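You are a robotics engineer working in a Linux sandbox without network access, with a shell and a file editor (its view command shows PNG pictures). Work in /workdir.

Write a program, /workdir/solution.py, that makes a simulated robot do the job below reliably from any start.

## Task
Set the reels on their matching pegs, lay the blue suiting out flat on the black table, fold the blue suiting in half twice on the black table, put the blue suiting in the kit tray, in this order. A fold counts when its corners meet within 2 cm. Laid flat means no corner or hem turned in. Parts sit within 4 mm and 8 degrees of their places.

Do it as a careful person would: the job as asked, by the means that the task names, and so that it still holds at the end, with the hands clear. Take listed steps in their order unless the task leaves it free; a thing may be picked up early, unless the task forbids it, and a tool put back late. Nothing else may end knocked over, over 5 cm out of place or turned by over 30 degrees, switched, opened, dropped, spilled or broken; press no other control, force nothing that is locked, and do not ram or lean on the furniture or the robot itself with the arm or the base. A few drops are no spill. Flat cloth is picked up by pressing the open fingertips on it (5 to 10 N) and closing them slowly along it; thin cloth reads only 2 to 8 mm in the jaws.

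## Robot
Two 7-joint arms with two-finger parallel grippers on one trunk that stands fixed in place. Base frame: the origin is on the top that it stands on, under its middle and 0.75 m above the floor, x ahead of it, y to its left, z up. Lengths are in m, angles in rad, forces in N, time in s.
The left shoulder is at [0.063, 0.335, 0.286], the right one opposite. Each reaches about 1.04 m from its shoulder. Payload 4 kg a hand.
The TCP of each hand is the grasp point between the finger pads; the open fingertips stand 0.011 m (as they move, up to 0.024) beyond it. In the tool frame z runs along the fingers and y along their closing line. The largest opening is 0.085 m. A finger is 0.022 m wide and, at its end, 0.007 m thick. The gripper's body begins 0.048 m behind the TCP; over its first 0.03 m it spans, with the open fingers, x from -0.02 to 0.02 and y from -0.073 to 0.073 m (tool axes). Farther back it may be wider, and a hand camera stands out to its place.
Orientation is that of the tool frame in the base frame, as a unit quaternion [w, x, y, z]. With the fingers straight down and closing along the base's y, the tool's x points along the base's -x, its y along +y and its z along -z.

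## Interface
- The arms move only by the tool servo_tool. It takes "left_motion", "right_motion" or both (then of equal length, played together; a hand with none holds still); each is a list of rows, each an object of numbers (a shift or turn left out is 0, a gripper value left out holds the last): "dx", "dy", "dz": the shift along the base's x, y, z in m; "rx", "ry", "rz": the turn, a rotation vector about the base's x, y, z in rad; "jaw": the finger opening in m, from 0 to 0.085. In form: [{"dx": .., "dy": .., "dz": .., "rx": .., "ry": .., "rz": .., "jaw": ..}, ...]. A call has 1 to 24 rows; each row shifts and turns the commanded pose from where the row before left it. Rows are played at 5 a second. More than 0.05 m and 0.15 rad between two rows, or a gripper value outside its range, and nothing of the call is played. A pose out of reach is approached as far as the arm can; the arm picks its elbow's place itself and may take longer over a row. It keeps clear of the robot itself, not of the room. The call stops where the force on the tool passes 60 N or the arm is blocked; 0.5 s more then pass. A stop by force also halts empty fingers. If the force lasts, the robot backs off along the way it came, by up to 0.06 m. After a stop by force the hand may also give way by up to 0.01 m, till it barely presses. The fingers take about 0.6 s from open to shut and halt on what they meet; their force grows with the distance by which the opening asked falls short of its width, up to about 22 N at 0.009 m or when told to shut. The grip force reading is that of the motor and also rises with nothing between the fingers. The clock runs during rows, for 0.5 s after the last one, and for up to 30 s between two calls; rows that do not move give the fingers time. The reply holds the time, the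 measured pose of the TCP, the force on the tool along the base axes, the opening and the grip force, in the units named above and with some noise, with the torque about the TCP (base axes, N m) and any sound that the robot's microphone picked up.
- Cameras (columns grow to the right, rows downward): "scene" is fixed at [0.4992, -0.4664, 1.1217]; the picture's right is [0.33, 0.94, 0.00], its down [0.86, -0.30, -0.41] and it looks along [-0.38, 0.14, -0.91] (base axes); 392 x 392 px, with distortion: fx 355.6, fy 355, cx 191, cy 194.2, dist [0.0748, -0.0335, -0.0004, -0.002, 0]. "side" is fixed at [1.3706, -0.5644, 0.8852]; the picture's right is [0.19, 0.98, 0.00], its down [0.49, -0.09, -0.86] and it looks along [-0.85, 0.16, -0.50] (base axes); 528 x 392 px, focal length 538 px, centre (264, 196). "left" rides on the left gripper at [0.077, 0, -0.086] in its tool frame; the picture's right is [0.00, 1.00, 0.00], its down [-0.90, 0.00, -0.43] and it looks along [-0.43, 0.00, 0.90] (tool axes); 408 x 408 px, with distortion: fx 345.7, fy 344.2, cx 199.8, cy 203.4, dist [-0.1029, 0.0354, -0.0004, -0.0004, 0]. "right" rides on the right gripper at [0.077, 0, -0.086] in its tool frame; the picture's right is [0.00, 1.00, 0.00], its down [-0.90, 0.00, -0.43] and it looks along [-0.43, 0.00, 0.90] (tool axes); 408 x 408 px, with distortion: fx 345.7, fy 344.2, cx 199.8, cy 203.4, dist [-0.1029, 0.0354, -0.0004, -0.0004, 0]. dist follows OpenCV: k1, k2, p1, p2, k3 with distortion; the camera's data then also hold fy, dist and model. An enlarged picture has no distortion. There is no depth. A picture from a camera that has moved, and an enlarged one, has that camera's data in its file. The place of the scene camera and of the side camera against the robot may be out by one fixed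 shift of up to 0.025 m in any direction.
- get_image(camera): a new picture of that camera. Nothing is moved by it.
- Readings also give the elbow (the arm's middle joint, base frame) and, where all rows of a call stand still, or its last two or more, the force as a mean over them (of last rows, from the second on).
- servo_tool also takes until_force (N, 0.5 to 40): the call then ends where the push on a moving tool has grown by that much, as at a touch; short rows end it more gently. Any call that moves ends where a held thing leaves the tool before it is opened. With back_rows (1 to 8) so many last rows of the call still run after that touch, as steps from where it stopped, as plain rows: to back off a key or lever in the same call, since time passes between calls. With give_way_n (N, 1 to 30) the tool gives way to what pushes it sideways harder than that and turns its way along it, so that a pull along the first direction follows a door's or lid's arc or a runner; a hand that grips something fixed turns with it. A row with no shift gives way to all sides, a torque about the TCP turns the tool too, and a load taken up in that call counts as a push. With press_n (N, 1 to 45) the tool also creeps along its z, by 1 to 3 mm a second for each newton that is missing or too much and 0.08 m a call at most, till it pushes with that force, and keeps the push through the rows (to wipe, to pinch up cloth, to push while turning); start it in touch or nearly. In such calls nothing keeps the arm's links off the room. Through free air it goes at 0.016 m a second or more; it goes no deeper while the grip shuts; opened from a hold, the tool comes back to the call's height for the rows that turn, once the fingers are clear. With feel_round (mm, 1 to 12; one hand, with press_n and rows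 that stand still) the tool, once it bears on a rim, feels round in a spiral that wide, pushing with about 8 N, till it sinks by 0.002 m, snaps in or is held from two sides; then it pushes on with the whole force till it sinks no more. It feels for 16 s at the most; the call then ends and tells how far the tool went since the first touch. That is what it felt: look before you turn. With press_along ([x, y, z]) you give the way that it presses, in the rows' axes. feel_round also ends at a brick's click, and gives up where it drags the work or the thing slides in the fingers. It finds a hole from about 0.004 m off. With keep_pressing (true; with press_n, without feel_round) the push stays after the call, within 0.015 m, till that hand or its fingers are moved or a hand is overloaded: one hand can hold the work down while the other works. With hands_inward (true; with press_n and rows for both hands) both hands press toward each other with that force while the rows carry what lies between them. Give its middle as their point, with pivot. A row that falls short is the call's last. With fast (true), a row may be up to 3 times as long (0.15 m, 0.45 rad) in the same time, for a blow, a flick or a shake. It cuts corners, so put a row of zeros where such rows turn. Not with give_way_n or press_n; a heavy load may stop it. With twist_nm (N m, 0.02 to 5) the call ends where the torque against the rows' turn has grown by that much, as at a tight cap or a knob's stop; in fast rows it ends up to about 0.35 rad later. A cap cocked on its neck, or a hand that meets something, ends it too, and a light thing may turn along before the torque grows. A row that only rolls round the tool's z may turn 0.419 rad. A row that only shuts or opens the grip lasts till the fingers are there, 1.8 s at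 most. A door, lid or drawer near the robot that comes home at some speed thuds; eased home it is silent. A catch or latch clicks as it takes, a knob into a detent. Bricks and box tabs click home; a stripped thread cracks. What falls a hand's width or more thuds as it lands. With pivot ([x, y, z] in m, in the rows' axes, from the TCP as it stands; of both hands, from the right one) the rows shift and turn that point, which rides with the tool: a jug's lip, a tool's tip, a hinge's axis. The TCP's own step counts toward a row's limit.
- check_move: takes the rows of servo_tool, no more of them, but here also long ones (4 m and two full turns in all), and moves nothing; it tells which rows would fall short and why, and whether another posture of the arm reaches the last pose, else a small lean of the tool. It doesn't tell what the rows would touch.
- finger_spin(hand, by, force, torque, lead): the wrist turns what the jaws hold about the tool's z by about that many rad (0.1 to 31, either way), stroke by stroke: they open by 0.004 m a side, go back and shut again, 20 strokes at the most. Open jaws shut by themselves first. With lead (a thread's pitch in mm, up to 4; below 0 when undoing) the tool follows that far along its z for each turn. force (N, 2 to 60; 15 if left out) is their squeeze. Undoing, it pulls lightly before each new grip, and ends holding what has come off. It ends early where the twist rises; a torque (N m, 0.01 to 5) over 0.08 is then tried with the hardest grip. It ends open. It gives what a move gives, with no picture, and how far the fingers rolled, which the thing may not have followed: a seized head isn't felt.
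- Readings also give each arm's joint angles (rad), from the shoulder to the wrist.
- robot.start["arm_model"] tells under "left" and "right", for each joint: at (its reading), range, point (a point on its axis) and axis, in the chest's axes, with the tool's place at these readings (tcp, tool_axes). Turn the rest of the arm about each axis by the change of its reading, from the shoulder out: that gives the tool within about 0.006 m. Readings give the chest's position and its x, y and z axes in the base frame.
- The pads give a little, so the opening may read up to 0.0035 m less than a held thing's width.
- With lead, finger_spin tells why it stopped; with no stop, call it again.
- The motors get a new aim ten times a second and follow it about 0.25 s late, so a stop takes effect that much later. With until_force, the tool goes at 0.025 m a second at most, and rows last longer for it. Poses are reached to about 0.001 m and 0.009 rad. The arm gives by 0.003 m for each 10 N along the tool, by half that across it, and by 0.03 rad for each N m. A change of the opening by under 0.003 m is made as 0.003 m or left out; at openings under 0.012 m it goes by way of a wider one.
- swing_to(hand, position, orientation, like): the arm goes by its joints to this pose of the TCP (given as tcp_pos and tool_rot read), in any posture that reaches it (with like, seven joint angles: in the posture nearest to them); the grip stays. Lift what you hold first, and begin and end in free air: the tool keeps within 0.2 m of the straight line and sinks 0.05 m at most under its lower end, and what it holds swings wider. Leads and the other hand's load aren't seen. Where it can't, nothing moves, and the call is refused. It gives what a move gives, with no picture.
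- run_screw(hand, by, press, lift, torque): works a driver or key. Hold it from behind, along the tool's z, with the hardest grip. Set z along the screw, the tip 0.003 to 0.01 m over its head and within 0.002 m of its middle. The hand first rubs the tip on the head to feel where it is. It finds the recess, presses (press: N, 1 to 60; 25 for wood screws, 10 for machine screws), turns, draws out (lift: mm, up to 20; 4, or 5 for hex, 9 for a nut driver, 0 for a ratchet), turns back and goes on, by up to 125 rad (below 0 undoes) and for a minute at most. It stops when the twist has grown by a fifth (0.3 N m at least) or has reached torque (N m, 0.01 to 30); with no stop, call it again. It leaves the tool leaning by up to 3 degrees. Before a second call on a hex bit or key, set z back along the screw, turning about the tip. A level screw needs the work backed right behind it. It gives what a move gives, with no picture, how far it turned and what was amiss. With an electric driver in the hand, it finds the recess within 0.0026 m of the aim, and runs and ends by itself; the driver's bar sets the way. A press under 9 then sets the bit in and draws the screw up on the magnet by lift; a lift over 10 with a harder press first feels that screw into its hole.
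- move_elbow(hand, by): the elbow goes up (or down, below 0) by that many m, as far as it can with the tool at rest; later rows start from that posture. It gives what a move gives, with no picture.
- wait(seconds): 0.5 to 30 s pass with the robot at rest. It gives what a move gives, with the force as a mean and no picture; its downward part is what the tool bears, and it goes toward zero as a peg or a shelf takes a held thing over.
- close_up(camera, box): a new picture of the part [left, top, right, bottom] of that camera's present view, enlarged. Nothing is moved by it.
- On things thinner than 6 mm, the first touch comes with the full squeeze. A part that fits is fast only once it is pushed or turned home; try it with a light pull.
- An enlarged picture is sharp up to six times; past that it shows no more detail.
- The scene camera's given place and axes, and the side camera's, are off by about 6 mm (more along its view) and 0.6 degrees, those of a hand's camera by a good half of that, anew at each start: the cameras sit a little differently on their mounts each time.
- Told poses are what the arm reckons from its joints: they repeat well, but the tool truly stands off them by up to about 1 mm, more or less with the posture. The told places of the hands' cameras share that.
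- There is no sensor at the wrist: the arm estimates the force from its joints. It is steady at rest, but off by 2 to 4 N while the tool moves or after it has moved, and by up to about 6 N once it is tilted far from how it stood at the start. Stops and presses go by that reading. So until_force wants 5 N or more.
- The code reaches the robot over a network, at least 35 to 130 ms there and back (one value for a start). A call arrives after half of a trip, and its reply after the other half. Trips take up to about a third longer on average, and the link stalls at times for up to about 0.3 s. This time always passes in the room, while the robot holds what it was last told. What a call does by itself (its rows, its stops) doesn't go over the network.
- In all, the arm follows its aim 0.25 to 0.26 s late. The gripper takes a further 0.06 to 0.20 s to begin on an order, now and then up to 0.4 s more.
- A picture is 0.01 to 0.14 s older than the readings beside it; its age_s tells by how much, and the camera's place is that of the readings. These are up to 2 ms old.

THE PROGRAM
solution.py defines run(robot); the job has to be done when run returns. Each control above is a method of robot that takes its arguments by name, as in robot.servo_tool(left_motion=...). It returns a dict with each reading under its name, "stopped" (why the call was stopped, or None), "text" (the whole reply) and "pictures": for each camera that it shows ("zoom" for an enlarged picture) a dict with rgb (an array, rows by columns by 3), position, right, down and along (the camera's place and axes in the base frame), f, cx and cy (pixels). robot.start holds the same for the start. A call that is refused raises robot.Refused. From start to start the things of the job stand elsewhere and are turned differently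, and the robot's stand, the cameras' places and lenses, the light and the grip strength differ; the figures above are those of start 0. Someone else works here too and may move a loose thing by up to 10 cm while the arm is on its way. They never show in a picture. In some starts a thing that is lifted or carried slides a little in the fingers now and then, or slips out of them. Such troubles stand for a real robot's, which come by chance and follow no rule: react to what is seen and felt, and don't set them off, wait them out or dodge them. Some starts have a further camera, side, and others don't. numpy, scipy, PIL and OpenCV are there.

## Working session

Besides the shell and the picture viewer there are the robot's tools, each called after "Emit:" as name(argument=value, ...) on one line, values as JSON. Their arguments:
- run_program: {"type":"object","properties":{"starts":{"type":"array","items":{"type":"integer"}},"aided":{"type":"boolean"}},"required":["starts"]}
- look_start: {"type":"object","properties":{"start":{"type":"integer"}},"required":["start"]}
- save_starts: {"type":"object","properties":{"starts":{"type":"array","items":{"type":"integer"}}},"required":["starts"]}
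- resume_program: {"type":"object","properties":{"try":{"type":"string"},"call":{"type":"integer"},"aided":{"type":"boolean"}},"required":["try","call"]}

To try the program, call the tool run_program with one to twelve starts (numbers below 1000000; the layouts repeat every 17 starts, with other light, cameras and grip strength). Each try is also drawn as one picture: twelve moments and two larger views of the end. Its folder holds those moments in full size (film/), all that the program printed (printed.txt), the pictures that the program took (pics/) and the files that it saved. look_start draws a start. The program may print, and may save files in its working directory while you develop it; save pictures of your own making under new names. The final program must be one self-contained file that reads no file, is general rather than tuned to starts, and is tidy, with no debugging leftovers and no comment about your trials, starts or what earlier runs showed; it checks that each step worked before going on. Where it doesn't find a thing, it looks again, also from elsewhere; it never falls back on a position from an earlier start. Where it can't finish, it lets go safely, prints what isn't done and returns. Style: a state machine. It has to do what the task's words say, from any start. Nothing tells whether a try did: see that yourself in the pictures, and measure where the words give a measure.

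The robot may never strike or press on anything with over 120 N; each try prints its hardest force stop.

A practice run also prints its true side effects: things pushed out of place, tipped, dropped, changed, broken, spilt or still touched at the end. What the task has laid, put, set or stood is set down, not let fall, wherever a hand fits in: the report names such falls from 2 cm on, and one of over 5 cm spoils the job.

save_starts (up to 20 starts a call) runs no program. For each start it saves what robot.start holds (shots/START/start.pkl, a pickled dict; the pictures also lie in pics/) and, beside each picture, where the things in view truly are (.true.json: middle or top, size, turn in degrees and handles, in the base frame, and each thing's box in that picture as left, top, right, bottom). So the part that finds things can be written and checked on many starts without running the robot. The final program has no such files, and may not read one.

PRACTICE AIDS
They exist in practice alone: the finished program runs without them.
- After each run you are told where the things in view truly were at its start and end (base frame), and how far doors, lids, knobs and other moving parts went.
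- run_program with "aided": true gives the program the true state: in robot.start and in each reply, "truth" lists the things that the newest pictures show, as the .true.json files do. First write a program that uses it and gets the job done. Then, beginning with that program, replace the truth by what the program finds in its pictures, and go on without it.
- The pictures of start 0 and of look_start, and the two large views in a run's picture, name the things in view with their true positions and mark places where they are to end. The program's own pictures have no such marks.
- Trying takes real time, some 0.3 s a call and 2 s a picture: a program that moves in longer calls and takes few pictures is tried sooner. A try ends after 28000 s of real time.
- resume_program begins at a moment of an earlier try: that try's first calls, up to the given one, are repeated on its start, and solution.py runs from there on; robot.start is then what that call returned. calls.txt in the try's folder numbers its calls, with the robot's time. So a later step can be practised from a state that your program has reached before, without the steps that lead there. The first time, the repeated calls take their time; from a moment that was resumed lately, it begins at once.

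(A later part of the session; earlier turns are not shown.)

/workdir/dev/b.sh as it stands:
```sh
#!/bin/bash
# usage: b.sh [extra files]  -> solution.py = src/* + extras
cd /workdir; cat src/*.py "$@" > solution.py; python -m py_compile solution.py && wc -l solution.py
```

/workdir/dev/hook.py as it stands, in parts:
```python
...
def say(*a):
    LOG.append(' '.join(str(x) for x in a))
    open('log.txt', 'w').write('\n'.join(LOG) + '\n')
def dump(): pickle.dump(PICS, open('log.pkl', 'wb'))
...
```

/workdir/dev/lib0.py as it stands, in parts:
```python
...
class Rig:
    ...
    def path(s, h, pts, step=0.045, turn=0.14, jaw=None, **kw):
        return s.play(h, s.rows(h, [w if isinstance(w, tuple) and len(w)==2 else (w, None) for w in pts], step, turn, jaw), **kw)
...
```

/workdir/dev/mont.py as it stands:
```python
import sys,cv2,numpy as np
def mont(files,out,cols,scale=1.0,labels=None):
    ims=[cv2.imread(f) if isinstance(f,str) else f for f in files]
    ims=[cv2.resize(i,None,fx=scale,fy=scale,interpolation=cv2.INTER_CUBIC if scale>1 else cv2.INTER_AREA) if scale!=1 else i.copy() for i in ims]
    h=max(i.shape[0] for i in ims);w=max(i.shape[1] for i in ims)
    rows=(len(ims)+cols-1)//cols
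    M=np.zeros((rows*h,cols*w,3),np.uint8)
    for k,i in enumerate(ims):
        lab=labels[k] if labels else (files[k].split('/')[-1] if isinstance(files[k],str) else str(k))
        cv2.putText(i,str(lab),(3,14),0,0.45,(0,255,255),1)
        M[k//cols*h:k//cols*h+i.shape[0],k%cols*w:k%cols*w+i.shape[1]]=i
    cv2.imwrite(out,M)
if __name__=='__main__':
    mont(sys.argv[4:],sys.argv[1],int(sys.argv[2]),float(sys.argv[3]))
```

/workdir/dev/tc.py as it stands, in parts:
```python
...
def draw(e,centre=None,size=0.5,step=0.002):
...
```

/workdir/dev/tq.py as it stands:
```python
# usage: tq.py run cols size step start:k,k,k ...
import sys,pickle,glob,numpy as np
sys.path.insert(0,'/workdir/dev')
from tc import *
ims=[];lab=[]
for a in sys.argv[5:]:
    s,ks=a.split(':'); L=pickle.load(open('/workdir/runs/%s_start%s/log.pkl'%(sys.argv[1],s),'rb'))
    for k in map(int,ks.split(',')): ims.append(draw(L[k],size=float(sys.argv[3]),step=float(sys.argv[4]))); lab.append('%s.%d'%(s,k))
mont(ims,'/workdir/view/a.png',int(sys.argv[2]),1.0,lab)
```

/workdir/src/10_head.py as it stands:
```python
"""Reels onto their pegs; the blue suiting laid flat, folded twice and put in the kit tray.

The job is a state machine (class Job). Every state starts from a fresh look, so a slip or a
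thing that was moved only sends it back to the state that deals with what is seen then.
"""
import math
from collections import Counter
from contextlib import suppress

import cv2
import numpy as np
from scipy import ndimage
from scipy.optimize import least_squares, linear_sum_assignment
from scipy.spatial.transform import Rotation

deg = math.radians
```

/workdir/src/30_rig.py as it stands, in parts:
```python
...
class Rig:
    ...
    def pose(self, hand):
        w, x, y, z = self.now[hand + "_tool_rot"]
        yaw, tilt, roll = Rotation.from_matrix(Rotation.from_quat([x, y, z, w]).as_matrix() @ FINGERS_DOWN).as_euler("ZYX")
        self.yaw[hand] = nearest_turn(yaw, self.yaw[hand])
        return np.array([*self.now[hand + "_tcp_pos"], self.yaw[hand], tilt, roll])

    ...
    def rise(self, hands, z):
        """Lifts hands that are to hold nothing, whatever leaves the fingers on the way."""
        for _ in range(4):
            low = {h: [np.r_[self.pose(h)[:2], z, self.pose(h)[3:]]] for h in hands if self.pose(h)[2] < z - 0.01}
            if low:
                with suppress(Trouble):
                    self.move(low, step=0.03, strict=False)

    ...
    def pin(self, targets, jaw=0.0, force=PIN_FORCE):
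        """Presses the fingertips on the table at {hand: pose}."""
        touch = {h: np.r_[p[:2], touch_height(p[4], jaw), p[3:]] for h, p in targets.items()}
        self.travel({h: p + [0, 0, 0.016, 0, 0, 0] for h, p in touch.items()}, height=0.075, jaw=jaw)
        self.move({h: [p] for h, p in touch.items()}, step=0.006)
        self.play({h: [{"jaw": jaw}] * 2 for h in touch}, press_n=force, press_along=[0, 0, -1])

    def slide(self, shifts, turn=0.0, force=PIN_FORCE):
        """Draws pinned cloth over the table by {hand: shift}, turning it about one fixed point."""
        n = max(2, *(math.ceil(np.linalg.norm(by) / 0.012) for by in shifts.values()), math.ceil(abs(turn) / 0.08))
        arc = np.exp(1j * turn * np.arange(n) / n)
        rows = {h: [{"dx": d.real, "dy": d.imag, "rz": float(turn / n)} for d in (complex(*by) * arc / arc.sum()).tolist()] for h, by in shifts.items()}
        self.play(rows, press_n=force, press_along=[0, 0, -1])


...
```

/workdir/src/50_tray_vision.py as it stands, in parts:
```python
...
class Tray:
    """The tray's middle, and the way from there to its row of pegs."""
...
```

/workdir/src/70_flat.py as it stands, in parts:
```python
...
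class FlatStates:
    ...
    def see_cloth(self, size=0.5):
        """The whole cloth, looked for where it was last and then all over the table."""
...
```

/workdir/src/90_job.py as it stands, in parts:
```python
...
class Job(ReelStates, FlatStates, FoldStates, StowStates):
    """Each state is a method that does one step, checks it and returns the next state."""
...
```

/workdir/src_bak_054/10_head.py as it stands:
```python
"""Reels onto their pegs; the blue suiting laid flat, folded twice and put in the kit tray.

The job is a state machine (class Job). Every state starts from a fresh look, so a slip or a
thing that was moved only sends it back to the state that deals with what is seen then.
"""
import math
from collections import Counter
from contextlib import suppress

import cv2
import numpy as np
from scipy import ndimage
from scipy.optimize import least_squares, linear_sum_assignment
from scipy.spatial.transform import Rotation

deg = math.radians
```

View /workdir/view/a.png

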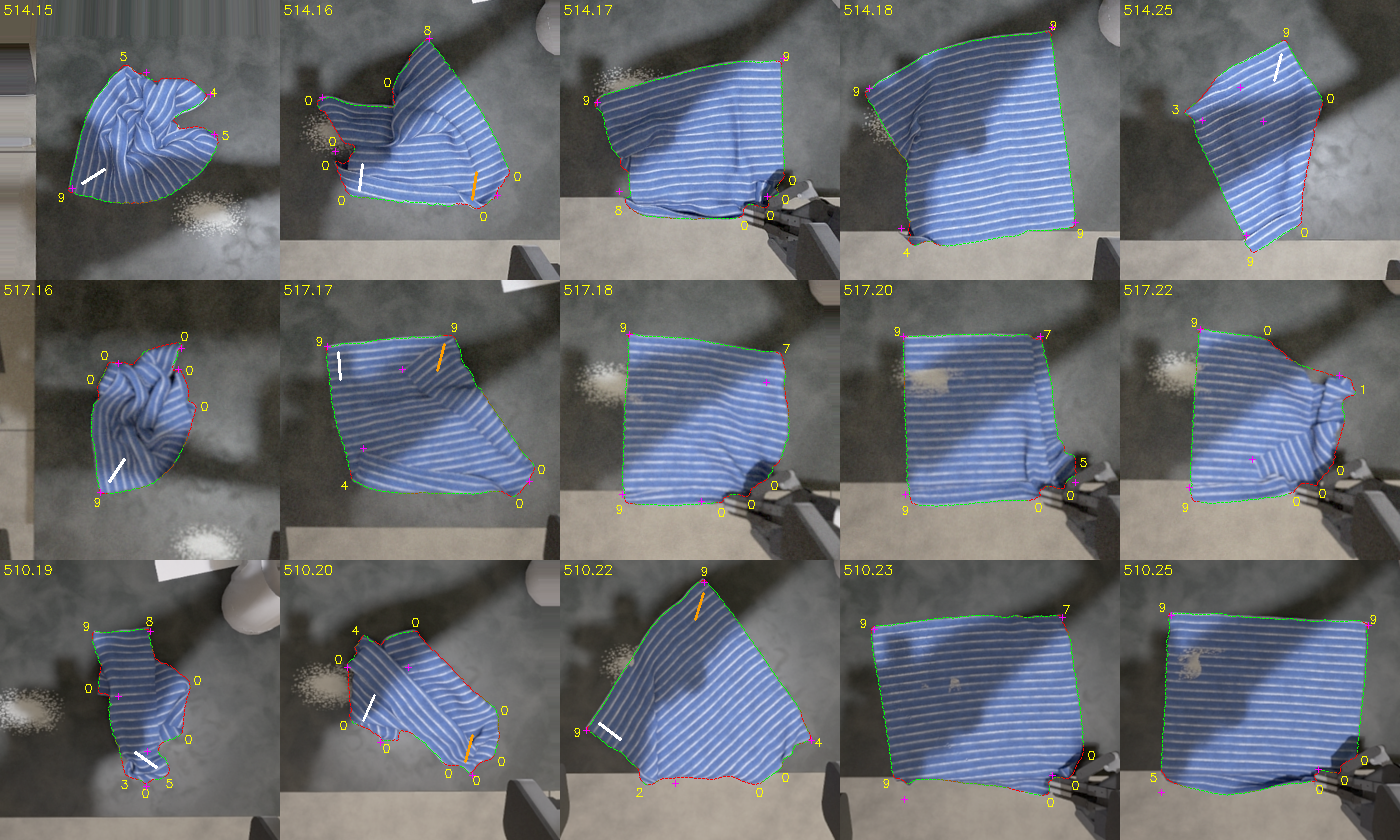

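```bash
cd /workdir && python - <<'EOF'
import sys,pickle,glob,numpy as np
sys.path.insert(0,'dev'); sys.argv=['x']
from tc import *
ims=[];lab=[]
for r in sorted(glob.glob('runs/055*'))+sorted(glob.glob('runs/042*')):
    L=[e for e in pickle.load(open(r+'/log.pkl','rb')) if 'cloth' in e]
    ims.append(draw(L[1],[0.2,-0.62],0.46,0.002)); lab.append(r[-3:])
mont(ims,'view/a.png',6,1.0,lab)
EOF
```

```text
(no output)
```

View /workdir/view/a.png

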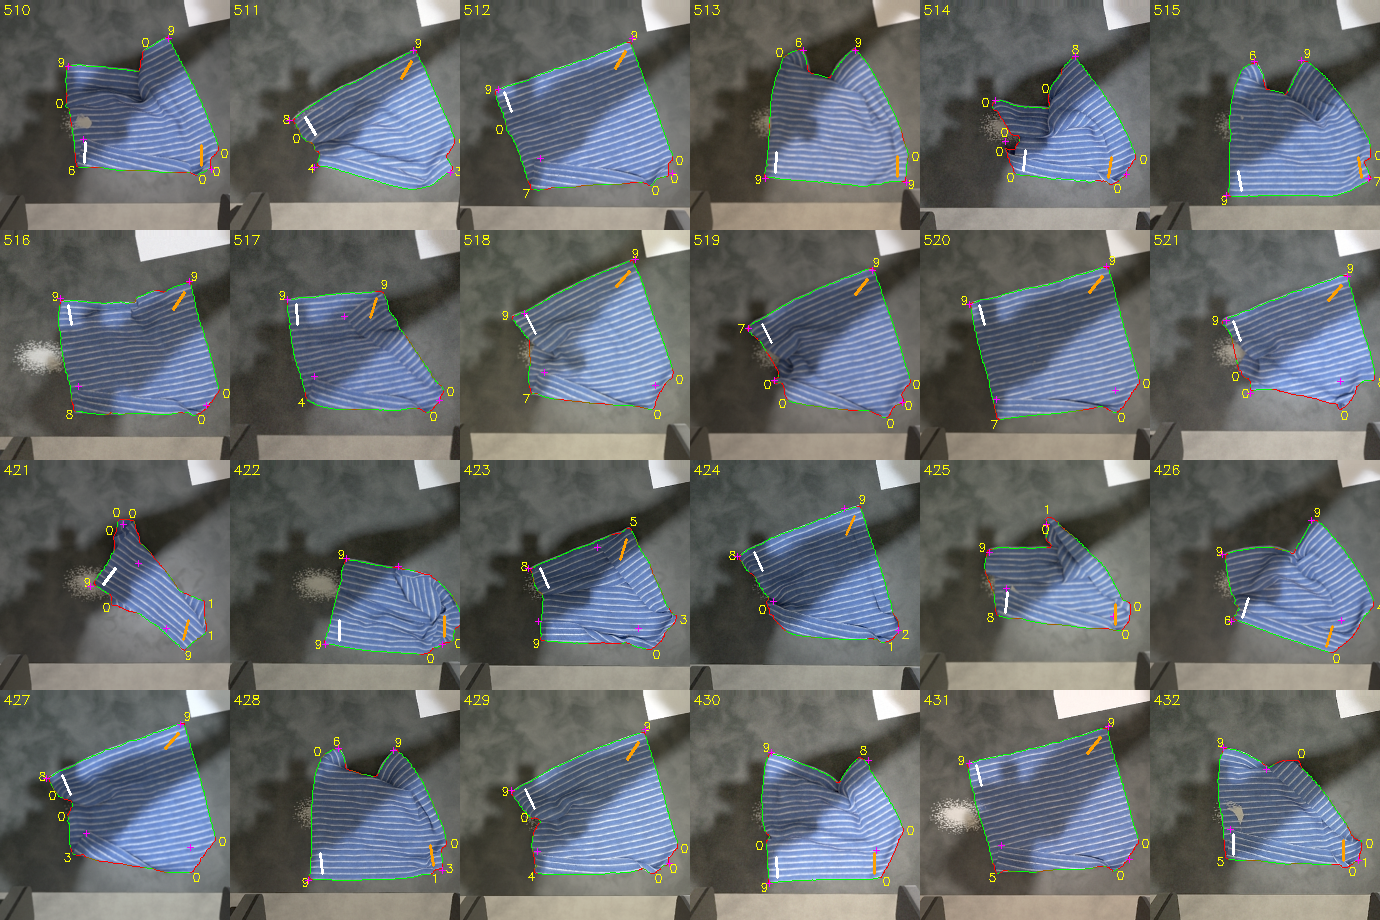

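```bash
cd /workdir && cat > dev/x19.py <<'EOF'
def run(robot):
    job = Job(robot); rig = job.rig; job.table.fronts = [0.3796] * 9; job.cloth_at = np.array([0.22, -0.58]); job.tray = Tray([0.22, -0.07], deg(90))
    try:
        cloth = job.see_cloth()
        for turn, yaw in ((deg(90), deg(45)), (deg(-90), deg(180))):
            goal = np.array([0.2, -0.64])
            rig.pin({'right': pose(cloth.centre, 0, yaw)}, 0.085)
            rig.slide({'right': goal - cloth.centre}, turn)
            rig.rise(['right'], 0.08)
            cloth = job.see_cloth(); say(rig.now['time'])
    except Trouble as t: say(t)
    finally: dump()
EOF
dev/b.sh dev/hook.py dev/x19.py
```

```text
1541 solution.py
```

Emit:
resume_program(try="055_start514", call=223, aided=true)

```text
start 514: the program ran to its end; ended at 465 s after 19 calls; force stops 0; side effects: none; picture: runs/057_start514/film.png
truly, at the start (base frame, m): kit tray middle [0.22, -0.071, 0.02], turned -2.0 degrees; cream thread reel middle [0.268, -0.142, 0.031], turned -2.0 degrees; teal thread reel middle [0.163, -0.131, 0.031], turned -2.0 degrees; orange thread reel middle [0.179, -0.049, 0.031], turned -2.0 degrees; purple thread reel middle [0.276, -0.06, 0.031], turned -2.0 degrees; blue suiting middle [0.092, -0.765, 0.012], its own corners [[0.01, -0.77, 0.0], [0.044, -0.674, 0.0], [0.104, -0.668, 0.036], [0.184, -0.881, 0.0]], 37% lying open; black table top [-0.057, -0.128, 0.0], turned 90.0 degrees; kit tray top [0.219, -0.101, 0.005], turned -2.0 degrees
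truly, at the end (base frame, m): kit tray middle [0.22, -0.07, 0.02], turned -2.0 degrees; cream thread reel middle [0.142, 0.045, 0.031], turned -2.0 degrees; teal thread reel middle [0.196, 0.043, 0.031], turned -2.0 degrees; orange thread reel middle [0.252, 0.041, 0.031], turned -2.0 degrees; purple thread reel middle [0.306, 0.039, 0.031], turned -2.0 degrees; blue suiting middle [0.206, -0.637, 0.004], its own corners [[0.329, -0.498, 0.0], [0.349, -0.629, 0.0], [0.138, -0.749, 0.0], [0.04, -0.546, 0.0]], 72% lying open; black table top [-0.057, -0.128, 0.0], turned 90.0 degrees; kit tray top [0.219, -0.101, 0.005], turned -2.0 degrees
```

```bash
cd /workdir; cat runs/057*/log.txt | cut -c1-200; python dev/tq.py 057 3 0.48 0.0013 514:1,2,3
```

```text
look 1 open 0.87 top 0.021 [[344, -470, 0], [360, -701, 0], [106, -715, 0], [49, -493, 0]]
look 2 open 0.81 top 0.025 [[73, -494, 0], [307, -509, 0], [265, -755, 0], [49, -749, 0]]
444.9
look 3 open 0.72 top 0.029 [[329, -498, 0], [349, -629, 0], [138, -749, 0], [40, -546, 0]]
464.6
```

View /workdir/view/a.png

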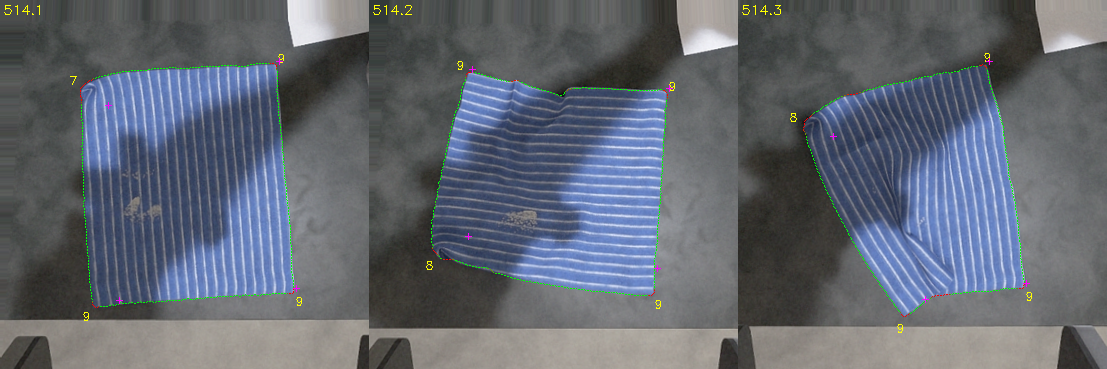

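```bash
cd /workdir && wc -l src/*.py && cat src/10_head.py src/20_geometry.py src/30_rig.py
```

```text
   17 src/10_head.py
  117 src/20_geometry.py
  209 src/30_rig.py
  172 src/40_cloth_vision.py
  223 src/50_tray_vision.py
  145 src/60_reels.py
  272 src/70_flat.py
  182 src/80_fold.py
   55 src/85_stow.py
   76 src/90_job.py
 1468 total
"""Reels onto their pegs; the blue suiting laid flat, folded twice and put in the kit tray.

The job is a state machine (class Job). Every state starts from a fresh look, so a slip or a
thing that was moved only sends it back to the state that deals with what is seen then.
"""
import math
from collections import Counter
from contextlib import suppress

import cv2
import numpy as np
from scipy import ndimage
from scipy.optimize import least_squares, linear_sum_assignment
from scipy.spatial.transform import Rotation

deg = math.radians


# ---------------------------------------------------------------- geometry and cameras

FINGERS_DOWN = np.diag([-1.0, 1.0, -1.0])
UP = np.array([0, 0, 0.06, 0, 0, 0])  # added to a pose, takes the fingers clear of the work


def unit(v):
    return np.asarray(v, float) / max(np.linalg.norm(v), 1e-9)


def heading(angle):
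    return np.array([math.cos(angle), math.sin(angle)])


def bearing(v):
    return math.atan2(v[1], v[0])


def left_of(v):
    return np.array([-v[1], v[0]])


def nearest_turn(angle, to, period=2 * math.pi):
    """The angle, give or take whole periods, that lies nearest to another."""
    return to + (angle - to + period / 2) % period - period / 2


def ramp(x, zero, one):
    return np.clip((x - zero) / (one - zero), 0.0, 1.0)


def pose(xy, z, yaw, tilt=0.0, roll=0.0):
    """A hand pose. The jaws close across yaw, tilt leans the wrist toward yaw, and roll leans it
    toward the right of yaw."""
    return np.array([xy[0], xy[1], z, yaw, tilt, roll], float)


def tool_axes(p):
    return Rotation.from_euler("ZYX", p[3:]).as_matrix() @ FINGERS_DOWN


def project(picture, points):
    """Pixels at which a picture shows points of the base frame."""
    d = np.asarray(points, float) - picture["position"]
    depth = np.maximum(d @ picture["along"], 1e-3)
    x, y = d @ picture["right"] / depth, d @ picture["down"] / depth
    if picture.get("dist") is not None:
        k1, k2, p1, p2, k3 = picture["dist"]
        r2 = np.minimum(x * x + y * y, 1.0)
        k = 1 + r2 * (k1 + r2 * (k2 + r2 * k3))
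        x, y = x * k + 2 * p1 * x * y + p2 * (r2 + 2 * x * x), y * k + p1 * (r2 + 2 * y * y) + 2 * p2 * x * y
    return np.stack([picture["f"] * x + picture["cx"], picture.get("fy", picture["f"]) * y + picture["cy"]], -1)


def on_level(picture, pixels, z):
    """Where the sight lines of pixels meet the level z."""
    pixels = np.asarray(pixels, float)
    camera = np.array([[picture["f"], 0, picture["cx"]], [0, picture.get("fy", picture["f"]), picture["cy"]], [0, 0, 1]])
    dist = np.array(picture["dist"] if picture.get("dist") is not None else [0.0] * 5, float)
    flat = cv2.undistortPoints(pixels.reshape(-1, 1, 2), camera, dist).reshape(pixels.shape)
    rays = flat[..., :1] * picture["right"] + flat[..., 1:] * picture["down"] + picture["along"]
    origin = np.asarray(picture["position"], float)
    return origin[:2] + rays[..., :2] * (z - origin[2]) / rays[..., 2:]


def remounted(picture, mount):
    """A picture with its camera shifted and turned, in its own axes, by these six numbers."""
    axes = np.array([picture["right"], picture["down"], picture["along"]], float).T
    right, down, along = (axes @ Rotation.from_rotvec(mount[3:]).as_matrix()).T
    return {**picture, "position": picture["position"] + axes @ mount[:3], "right": right, "down": down, "along": along}


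class TopView:
    """A picture redrawn on a level plane: rows run along x, columns along y."""

    def __init__(self, picture, centre, size, z=0.0, step=0.001):
        self.picture, self.step, self.origin = picture, step, np.asarray(centre, float)[:2] - size / 2
        ticks = np.arange(int(size / step)) * step
        self.x, self.y = np.meshgrid(self.origin[0] + ticks, self.origin[1] + ticks, indexing="ij")
        u, v = np.moveaxis(project(picture, np.dstack([self.x, self.y, np.full_like(self.x, z)])), -1, 0).astype(np.float32)
        rgb = np.asarray(picture["rgb"], np.float32)
        self.seen = (u >= 0) & (v >= 0) & (u <= rgb.shape[1] - 1) & (v <= rgb.shape[0] - 1)
        self.rgb = cv2.remap(rgb, u, v, cv2.INTER_LINEAR, borderMode=cv2.BORDER_REPLICATE)

    def points(self, cells):
        return self.origin + np.asarray(cells, float) * self.step

    def sample(self, field, points):
        cells = (np.asarray(points, float) - self.origin) / self.step
        return ndimage.map_coordinates(field, np.moveaxis(cells, -1, 0), order=1, mode="nearest")


def blur(image, sigma):
    return cv2.GaussianBlur(np.asarray(image, np.float32), (0, 0), sigma)


def disc(radius):
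    return cv2.getStructuringElement(cv2.MORPH_ELLIPSE, (2 * radius + 1, 2 * radius + 1))


def closed(mask, radius):
    return cv2.morphologyEx(mask.astype(np.uint8), cv2.MORPH_CLOSE, disc(radius)) > 0


def opened(mask, radius):
    return cv2.morphologyEx(mask.astype(np.uint8), cv2.MORPH_OPEN, disc(radius)) > 0


def grown(mask, radius):
    return cv2.dilate(mask.astype(np.uint8), disc(radius)) > 0


def largest(mask):
    labels, count = ndimage.label(mask)
    return labels == 1 + np.argmax(np.bincount(labels.ravel())[1:]) if count else mask


# ---------------------------------------------------------------- the robot

HANDS = ("left", "right")
HAND_CAMERA = np.array([0.077, 0.0, -0.086])  # in the tool frame
CAMERA_SQUINT = 0.444  # between a hand camera's view and its fingers
HAND_LENGTH = 0.307  # wrist to TCP
ARM_LENGTH = 0.72  # shoulder to wrist
PIN_FORCE = 8.0
ONE_PLY = 0.001  # the least opening that tells of cloth in the jaws


class Trouble(Exception):
    """A step didn't go as planned; the job lets go and looks again."""


class Rig:
    """Moves by absolute poses, and pictures of places."""

    def __init__(self, robot):
        self.robot, self.now = robot, dict(robot.start)
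        chest, axes = np.array(self.now["chest position"]), np.array(self.now["chest axes"])
        self.shoulder = {h: chest + np.array(self.now["arm_model"][h]["point"][1]) @ axes for h in HANDS}
        self.base = {h: (chest + np.array(self.now["arm_model"][h]["point"][0]) @ axes)[:2] for h in HANDS}
        self.yaw = {h: self.easy_yaw(h, self.now[h + "_tcp_pos"]) for h in HANDS}
        self.lens, self.mount = {}, {h: np.zeros(6) for h in HANDS}

    def call(self, tool, **arguments):
        try:
            reply = getattr(self.robot, tool)(**arguments)
        except self.robot.Refused as refusal:
            raise Trouble(f"{tool} was refused: {refusal}") from None
        self.now.update(reply)
        return reply

    def gap(self, hand):
        return self.now[hand + "_finger_gap"]

    def pose(self, hand):
        w, x, y, z = self.now[hand + "_tool_rot"]
        yaw, tilt, roll = Rotation.from_matrix(Rotation.from_quat([x, y, z, w]).as_matrix() @ FINGERS_DOWN).as_euler("ZYX")
        self.yaw[hand] = nearest_turn(yaw, self.yaw[hand])
        return np.array([*self.now[hand + "_tcp_pos"], self.yaw[hand], tilt, roll])

    def easy_yaw(self, hand, xy):
        """The yaw at which the wrist is in the middle of its range."""
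        return bearing(np.asarray(xy[:2]) - self.base[hand]) + math.pi

    def play(self, rows, **options):
        """Plays {hand: rows}. Tells whether a touch that was asked for ended it."""
        for k in range(0, max(map(len, rows.values())), 24):
            stopped = self.call("servo_tool", **{h + "_motion": r[k:k + 24] for h, r in rows.items()}, **options)["stopped"]
            for hand in rows:
                self.pose(hand)
            if stopped and "until_force" in options and "left the tool" not in stopped:
                return True
            if stopped:
                raise Trouble(stopped)
        return False

    def rows(self, ways, step, turn, jaw):
        """Rows that take the hands together through {hand: poses}, with one opening or one for each pose."""
        rows, last = {h: [] for h in ways}, [self.pose(h) for h in ways]
        for k, targets in enumerate(zip(*ways.values())):
            grip = {} if jaw is None else {"jaw": float(jaw[k] if np.ndim(jaw) else jaw)}
            n = max(max(np.linalg.norm((b - a)[:3]) / step, np.abs(b - a)[3:].sum() / turn) for a, b in zip(last, targets))
            for hand, track in zip(ways, np.linspace(last, targets, max(1, math.ceil(n)) + 1, axis=1)):
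                for a, b in zip(track, track[1:]):
                    spin = Rotation.from_matrix(tool_axes(b) @ tool_axes(a).T).as_rotvec()
                    rows[hand].append(dict(zip(("dx", "dy", "dz", "rx", "ry", "rz"), map(float, [*(b - a)[:3], *spin])), **grip))
            last = targets
        return rows

    def move(self, ways, step=0.048, jaw=None, strict=True, **options):
        """Takes the hands through {hand: poses}. A hand that was under load ends a little off, so it gets a second go."""
        for _ in range(2):
            touched = self.play(self.rows(ways, step, 0.145, jaw), **options)
            misses = {h: self.pose(h) - way[-1] for h, way in ways.items()}
            ways = {h: ways[h][-1:] for h, miss in misses.items() if np.linalg.norm(miss[:3]) > 0.008 or np.abs(miss[3:]).max() > 0.08}
            if touched or not strict or not ways:
                return touched
            jaw = None
            say('  SHORT', {h: r3(misses[h]) for h in ways}, 'of', [r3(w[0]) for w in ways.values()], *[r3(self.now[k + '_joint angles'], 1) for k in HANDS], [self.now[h + '_ft_force'] for h in ways], self.now['time'])
        raise Trouble(f"the {' and '.join(ways)} hand fell short of its pose")

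    def swing(self, hand, target, like):
        """Takes a hand to a pose by its joints, in the posture nearest to some angles."""
        x, y, z, w = map(float, Rotation.from_matrix(tool_axes(target)).as_quat())
        stopped = self.call("swing_to", hand=hand, position=target[:3].tolist(), orientation=[w, x, y, z], like=like)["stopped"]
        self.yaw[hand] = target[3]
        if stopped:
            raise Trouble(stopped)

    def reaches(self, ways, jaw=None):
        rows = self.rows(ways, 0.5, 1.2, jaw)
        return "every row is in reach" in self.call("check_move", **{h + "_motion": r for h, r in rows.items()})["text"]

    def trim(self, hand, target):
        """Takes out the millimetre that a move may leave."""
        miss = target[:3] - self.pose(hand)[:3]
        if np.linalg.norm(miss) > 0.0005:
            self.shift([hand], miss)

    def route(self, hand, target, height):
        """Poses that lead up to a height, round the arm's own base, and down to the target."""
        start = self.pose(hand)
        a, b = start[:2] - self.base[hand], target[:2] - self.base[hand]
        way = [np.r_[start[:2], max(start[2], height), start[3:]], np.r_[target[:2], max(target[2], height), target[3:]]]
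        way = list(np.linspace(*way, 4))
        for p, s in zip(way, np.linspace(0, 1, 4)):
            radius = np.linalg.norm(a) * (1 - s) + np.linalg.norm(b) * s
            p[:2] = self.base[hand] + radius * heading(bearing(a) * (1 - s) + bearing(b) * s)
        return way + [target]

    def travel(self, targets, height=0.09, **options):
        self.move({h: self.route(h, t, height) for h, t in targets.items()}, **options)

    def shift(self, hands, by, rows=1, jaw=None, **options):
        row = dict(zip(("dx", "dy", "dz"), (float(v) / rows for v in by)), **({} if jaw is None else {"jaw": float(jaw)}))
        return self.play({h: [row] * rows for h in hands}, **options)

    def rise(self, hands, z):
        """Lifts hands that are to hold nothing, whatever leaves the fingers on the way."""
        for _ in range(4):
            low = {h: [np.r_[self.pose(h)[:2], z, self.pose(h)[3:]]] for h in hands if self.pose(h)[2] < z - 0.01}
            if low:
                with suppress(Trouble):
                    self.move(low, step=0.03, strict=False)

    def untwist(self, hand):
        """Over many moves an arm winds itself round its upper arm, which takes it toward its limits."""
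        q = self.now[hand + "_joint angles"]
        if abs(q[2]) > 1.3 or abs(math.sin(q[1]) * math.sin(q[2])) > 0.35:
            with suppress(Trouble):
                self.call("swing_to", hand=hand, position=self.now[hand + "_tcp_pos"], orientation=self.now[hand + "_tool_rot"],
                          like=[q[0] - q[2], q[1], 0.0, q[3], 0.0, q[5], q[6]])
            say('  untwist', hand, r3(q, 2), r3(self.now[hand + "_joint angles"], 2))

    def camera_pose(self, xy, height, yaw):
        """The hand pose that puts its camera over a place, looking nearly straight down."""
        p = pose(xy, height, yaw, 0.3)
        p[:3] -= tool_axes(p) @ HAND_CAMERA
        return p

    def picture(self, camera):
        self.lens[camera] = self.call("get_image", camera=camera)["pictures"][camera]
        return remounted(self.lens[camera], self.mount.get(camera, np.zeros(6)))

    def close_up(self, hand, point, size):
        """An enlarged picture of a square of that size around a point."""
        lens = self.lens.get(hand) or self.robot.start.get("pictures", {}).get(hand) or self.picture(hand)
        p = self.pose(hand)
        axes = tool_axes(p)
        s, c = math.sin(CAMERA_SQUINT), math.cos(CAMERA_SQUINT)
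        lens = {**lens, "position": p[:3] + axes @ HAND_CAMERA, "right": axes[:, 1], "down": axes @ [-c, 0, -s], "along": axes @ [-s, 0, c]}
        side = min(lens["rgb"].shape[:2])
        half = min(side / 2, 0.5 * size * lens["f"] / ((np.asarray(point) - lens["position"]) @ lens["along"]))
        u, v = np.clip(project(lens, point), half, side - half)
        box = [int(u - half), int(v - half), int(u + half), int(v + half)]
        return remounted(self.call("close_up", camera=hand, box=box)["pictures"]["zoom"], self.mount[hand])

    def pinch(self, targets, opening, floor=0.0):
        """Presses the open fingertips on the cloth at {hand: pose}, closes them slowly and lifts a
        little. Tells the openings that are left."""
        n = math.ceil(opening / 0.0048)
        rows = [{"jaw": float(j), "rz": 0.001 * (-1) ** k} for k, j in enumerate(np.linspace(opening, 0, n + 1)[1:])]
        empty = list(targets)
        for force in (7.0, 10.0):
            level = {h: np.r_[targets[h][:2], floor + touch_height(targets[h][4]) - 0.003, targets[h][3:]] for h in empty}
            self.travel(level, height=0.075 + 6 * floor, jaw=opening)
            press = {"press_n": force, "press_along": [0, 0, -1]}
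            self.play({h: [{"jaw": opening}] * 3 for h in empty}, **press)
            self.play({h: rows + [{"rz": 0.001}] for h in empty}, **press)
            self.shift(empty, [0, 0, 0.014], rows=2)
            empty = [h for h in targets if self.gap(h) < ONE_PLY]
            if not empty:
                return [self.gap(h) for h in targets]
            say('  missed', empty)
        raise Trouble("the pinch took no cloth")

    def let_go(self, hands, away):
        """Opens low over the table, and leaves the way the cloth was laid."""
        dx, dy = (float(v) for v in away)
        rows = [{"jaw": 0.028}, {"dx": dx, "dy": dy, "dz": 0.004}, {"dx": dx, "dy": dy, "dz": 0.02}, {"dz": 0.045}]
        self.play({h: rows for h in hands})

    def pin(self, targets, jaw=0.0, force=PIN_FORCE):
        """Presses the fingertips on the table at {hand: pose}."""
        touch = {h: np.r_[p[:2], touch_height(p[4], jaw), p[3:]] for h, p in targets.items()}
        self.travel({h: p + [0, 0, 0.016, 0, 0, 0] for h, p in touch.items()}, height=0.075, jaw=jaw)
        self.move({h: [p] for h, p in touch.items()}, step=0.006)
        self.play({h: [{"jaw": jaw}] * 2 for h in touch}, press_n=force, press_along=[0, 0, -1])

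    def slide(self, shifts, turn=0.0, force=PIN_FORCE):
        """Draws pinned cloth over the table by {hand: shift}, turning it about one fixed point."""
        n = max(2, *(math.ceil(np.linalg.norm(by) / 0.012) for by in shifts.values()), math.ceil(abs(turn) / 0.08))
        arc = np.exp(1j * turn * np.arange(n) / n)
        rows = {h: [{"dx": d.real, "dy": d.imag, "rz": float(turn / n)} for d in (complex(*by) * arc / arc.sum()).tolist()] for h, by in shifts.items()}
        self.play(rows, press_n=force, press_along=[0, 0, -1])


def finger_reach(jaw):
    """How far the fingertips stand beyond the TCP. They draw back as they open."""
    return 0.0245 - 0.0135 * (jaw / 0.085) ** 3


def touch_height(tilt, jaw=0.0):
    """The TCP's height when the fingertips touch the table."""
    return finger_reach(jaw) * math.cos(tilt) + 0.011 * abs(math.sin(tilt))
```

```bash
cd /workdir && cat src/40_cloth_vision.py
```

```text
# ---------------------------------------------------------------- seeing the cloth

SPACING = 0.002  # between the points of an outline


def blueness(rgb):
    return (rgb[..., 2] - rgb[..., 0]) / (rgb[..., 2] + rgb[..., 0] + 16.0)


def cloth_mask(view):
    """The cloth's silhouette, or None. Colour ratios keep shadows out of it."""
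    blue = blueness(blur(view.rgb, 0.9))
    smooth = blur(blue, 4)
    if view.seen.mean() < 0.1:
        return None
    ground, peak = np.percentile(smooth[view.seen], [35, 99])
    if peak - ground < 0.12:
        return None
    core = largest(opened((smooth > (ground + peak) / 2) & view.seen, 4))
    if core.sum() * view.step ** 2 < 0.004:
        return None
    around = grown(core, 25) & ~grown(core, 10) & view.seen
    ground = np.median(smooth[around]) if around.any() else ground
    level = ground + 0.45 * (np.percentile(blue[core], 60) - ground)
    mask = opened(closed((blue > level) & grown(core, 30) & view.seen, 3), 1)
    mask = ndimage.binary_fill_holes(largest(mask))
    # Chalk on the table shines through the cloth: bridge the bites that it takes out of the edge.
    red = cv2.medianBlur(view.rgb[..., 0].astype(np.uint8), 7)
    backdrop = cv2.morphologyEx(red, cv2.MORPH_OPEN, np.ones((81, 81), np.uint8))
    chalk = opened((red > 1.6 * backdrop.astype(float) + 12) & (blur(blue, 2) < level), 3)
    patches, count = ndimage.label(grown(chalk, 14))
    for k in range(1, count + 1):
        patch = patches == k
        if (patch & mask).sum() > 100 and patch.sum() * view.step ** 2 < 0.014:
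            hull = cv2.convexHull(cv2.findNonZero((patch & mask).astype(np.uint8)))
            mask = cv2.fillConvexPoly(mask.astype(np.uint8), hull, 1) > 0
    return ndimage.binary_fill_holes(mask)


class Cloth:
    """The cloth as seen from above: its outline (anticlockwise), and where that is hem or corner."""

    def __init__(self, view, mask):
        self.view, self.mask = view, mask
        self.area = mask.sum() * view.step ** 2
        self.centre = view.points(ndimage.center_of_mass(mask))
        self.cut_off = bool((mask & ~ndimage.binary_erosion(view.seen, iterations=4)).any())
        self.depth = (ndimage.distance_transform_edt(mask) - ndimage.distance_transform_edt(~mask)) * view.step
        self.outline = self.trace()
        self.stripes = self.stripe_field()
        self.hem, self.corner, self.tips = self.read_outline()

    def trace(self):
        contours, _ = cv2.findContours(self.mask.astype(np.uint8), cv2.RETR_EXTERNAL, cv2.CHAIN_APPROX_NONE)
        line = self.view.points(max(contours, key=len)[:, 0, ::-1])
        line = ndimage.gaussian_filter1d(line, 1.5, axis=0, mode="wrap")
        if cv2.contourArea(line.astype(np.float32), oriented=True) < 0:
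            line = line[::-1]
        line = np.vstack([line, line[:1]])
        run = np.r_[0, np.cumsum(np.linalg.norm(np.diff(line, axis=0), axis=1))]
        at = np.arange(0, run[-1], SPACING)
        return np.stack([np.interp(at, run, line[:, 0]), np.interp(at, run, line[:, 1])], 1)

    def stripe_field(self):
        """The stripes' direction as a complex number of twice its angle."""
        light = np.log(blur(self.view.rgb[..., :2].mean(-1), 0.8) + 8)
        gx, gy = np.gradient(light)
        square = -(gx + 1j * gy) ** 2 * (self.depth > 0.003)
        return (blur(square.real, 5) + 1j * blur(square.imag, 5)) / (blur(np.abs(square), 5) + 1e-9)

    def read_outline(self):
        """A hem runs along the stripes (+1) or straight across them (-1); two such meet squarely at a corner."""
        z = self.outline @ [1, 1j]
        along = np.roll(z, -5) - np.roll(z, 5)
        along /= np.abs(along) + 1e-9
        inside = z + 0.008j * along
        stripes = self.view.sample(self.stripes, np.stack([inside.real, inside.imag], 1))
        match = stripes * np.conj(along) ** 2
        match = ndimage.uniform_filter1d(match.real, 5, mode="wrap") + 1j * ndimage.uniform_filter1d(match.imag, 5, mode="wrap")
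        skew = np.abs(np.angle(match ** 2)) / 4
        hem = ramp(skew, deg(20), deg(9)) * ramp(np.abs(match), 0.3, 0.6) * np.sign(match.real)
        arms = ndimage.uniform_filter1d(hem, 17, mode="wrap")
        turn = np.angle((np.roll(z, -22) - np.roll(z, -6)) / (np.roll(z, 6) - np.roll(z, 22)))
        corner = np.sqrt(np.maximum(-np.roll(arms, 14) * np.roll(arms, -14), 0)) * ramp(np.abs(turn - math.pi / 2), deg(40), deg(15))
        bend = np.angle((np.roll(z, -10) - z) / (z - np.roll(z, 10)))
        tips = np.flatnonzero((bend == ndimage.maximum_filter1d(bend, 21, mode="wrap")) & (bend > deg(28)))
        return hem, ndimage.maximum_filter1d(corner, 7, mode="wrap"), tips

    def arc(self, i, j):
        """Indices of the outline from i on to j."""
        n = len(self.outline)
        return np.arange(i, i + (j - i) % n + 1) % n

    def inset(self, points):
        return self.view.sample(self.depth, points)

    def edge_line(self, a, b, first, last, reach):
        """(normal, offset) of the outline where it runs within reach of a-b, from first to last along it."""
        along = unit(b - a)
        s, off = (self.outline - a) @ along, (self.outline - a) @ left_of(along)
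        near = (s > first) & (s < last) & (np.abs(off) < reach)
        if near.sum() >= 10:
            vx, vy, px, py = cv2.fitLine((self.outline[near] * 1000).astype(np.float32), cv2.DIST_L1, 0, 0.01, 0.01).ravel()
            a, along = np.array([px, py]) / 1000.0, np.array([vx, vy], float)
        return left_of(along), left_of(along) @ a

    def quad(self):
        """Four corners, anticlockwise, where straight lines laid on the four sides meet."""
        corners = cv2.boxPoints(cv2.minAreaRect((self.outline * 1000).astype(np.float32))) / 1000.0
        corners = corners[np.argsort([bearing(c - corners.mean(0)) for c in corners])].astype(float)
        for reach in (0.03, 0.012, 0.006):
            lines = [self.edge_line(a, b, 0.015, np.linalg.norm(b - a) - 0.015, reach) for a, b in zip(corners, np.roll(corners, -1, 0))]
            corners = np.array([crossing(m, n) for m, n in zip(lines[-1:] + lines[:-1], lines)])
        return corners

    def sharp_corners(self):
        """The quad's corners, placed by the hems right beside them."""
        quad = self.quad()
        return np.array([crossing(*(self.edge_line(c, quad[(k + side) % 4], 0.008, 0.045, 0.014) for side in (-1, 1))) for k, c in enumerate(quad)])


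def crossing(line, other):
    return np.linalg.lstsq([line[0], other[0]], [line[1], other[1]], rcond=None)[0]


def table_edge(view, axis, low, high):
    """Where, between low and high along x (axis 0) or y (1), the dark table ends; or None."""
    light = np.log(blur(view.rgb, 1.0) + 12)
    valid = ndimage.binary_erosion(view.seen & (blueness(blur(view.rgb, 3)) < 0.22), iterations=3)
    change = np.linalg.norm(np.gradient(light, axis=axis), axis=-1) * valid
    strength = np.percentile(change, 80, axis=1 - axis)
    ticks = view.origin[axis] + np.arange(len(strength)) * view.step
    strength[(ticks < low) | (ticks > high)] = 0
    return ticks[np.argmax(strength)] if strength.max() > 0.07 else None


def hem_corner(picture, guess, side, droop):
    """The front corner on one side (+1 is left) of the cloth, near a guess; or None. Its y is read
    behind the length that droops."""
    view = TopView(picture, guess, 0.1)
    blue = ndimage.grey_closing(blueness(blur(view.rgb, 0.7)), 5)
    if view.seen.mean() < 0.2:
        return None
    ground, peak = np.percentile(blue[view.seen], [20, 95])
    mask = largest(opened((blue > (ground + peak) / 2) & view.seen, 2))
    if peak - ground < 0.12 or mask.sum() < 250:
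        return None
    out, aside = view.x[mask], view.y[mask] * side
    tip = np.argmax(out + aside)
    beside, behind = np.abs(aside - aside[tip] + 0.012) < 0.006, np.abs(out - out[tip] + 0.012 + droop) < 0.006
    if not (beside.any() and behind.any()):
        return None
    corner = np.array([out[beside].max(), side * aside[behind].max()])
    return corner if abs(corner[1] - guess[1]) < 0.035 else None


def sides_of(corners):
    return np.linalg.norm(np.roll(corners, -1, 0) - corners, axis=1)


def rim_of(corners):
    return np.concatenate([np.linspace(a, b, 40) for a, b in zip(corners, np.roll(corners, -1, 0))])


def shape_faults(cloth, corners):
    """How far the silhouette strays from four straight sides, and how far those are from square."""
    missing = -cloth.inset(rim_of(corners)).min()
    outside = max(((a - cloth.outline) @ left_of(unit(b - a))).max() for a, b in zip(corners, np.roll(corners, -1, 0)))
    diagonals = np.linalg.norm(corners[:2] - corners[2:], axis=1)
    return missing, outside, abs(diagonals[0] - diagonals[1])
```

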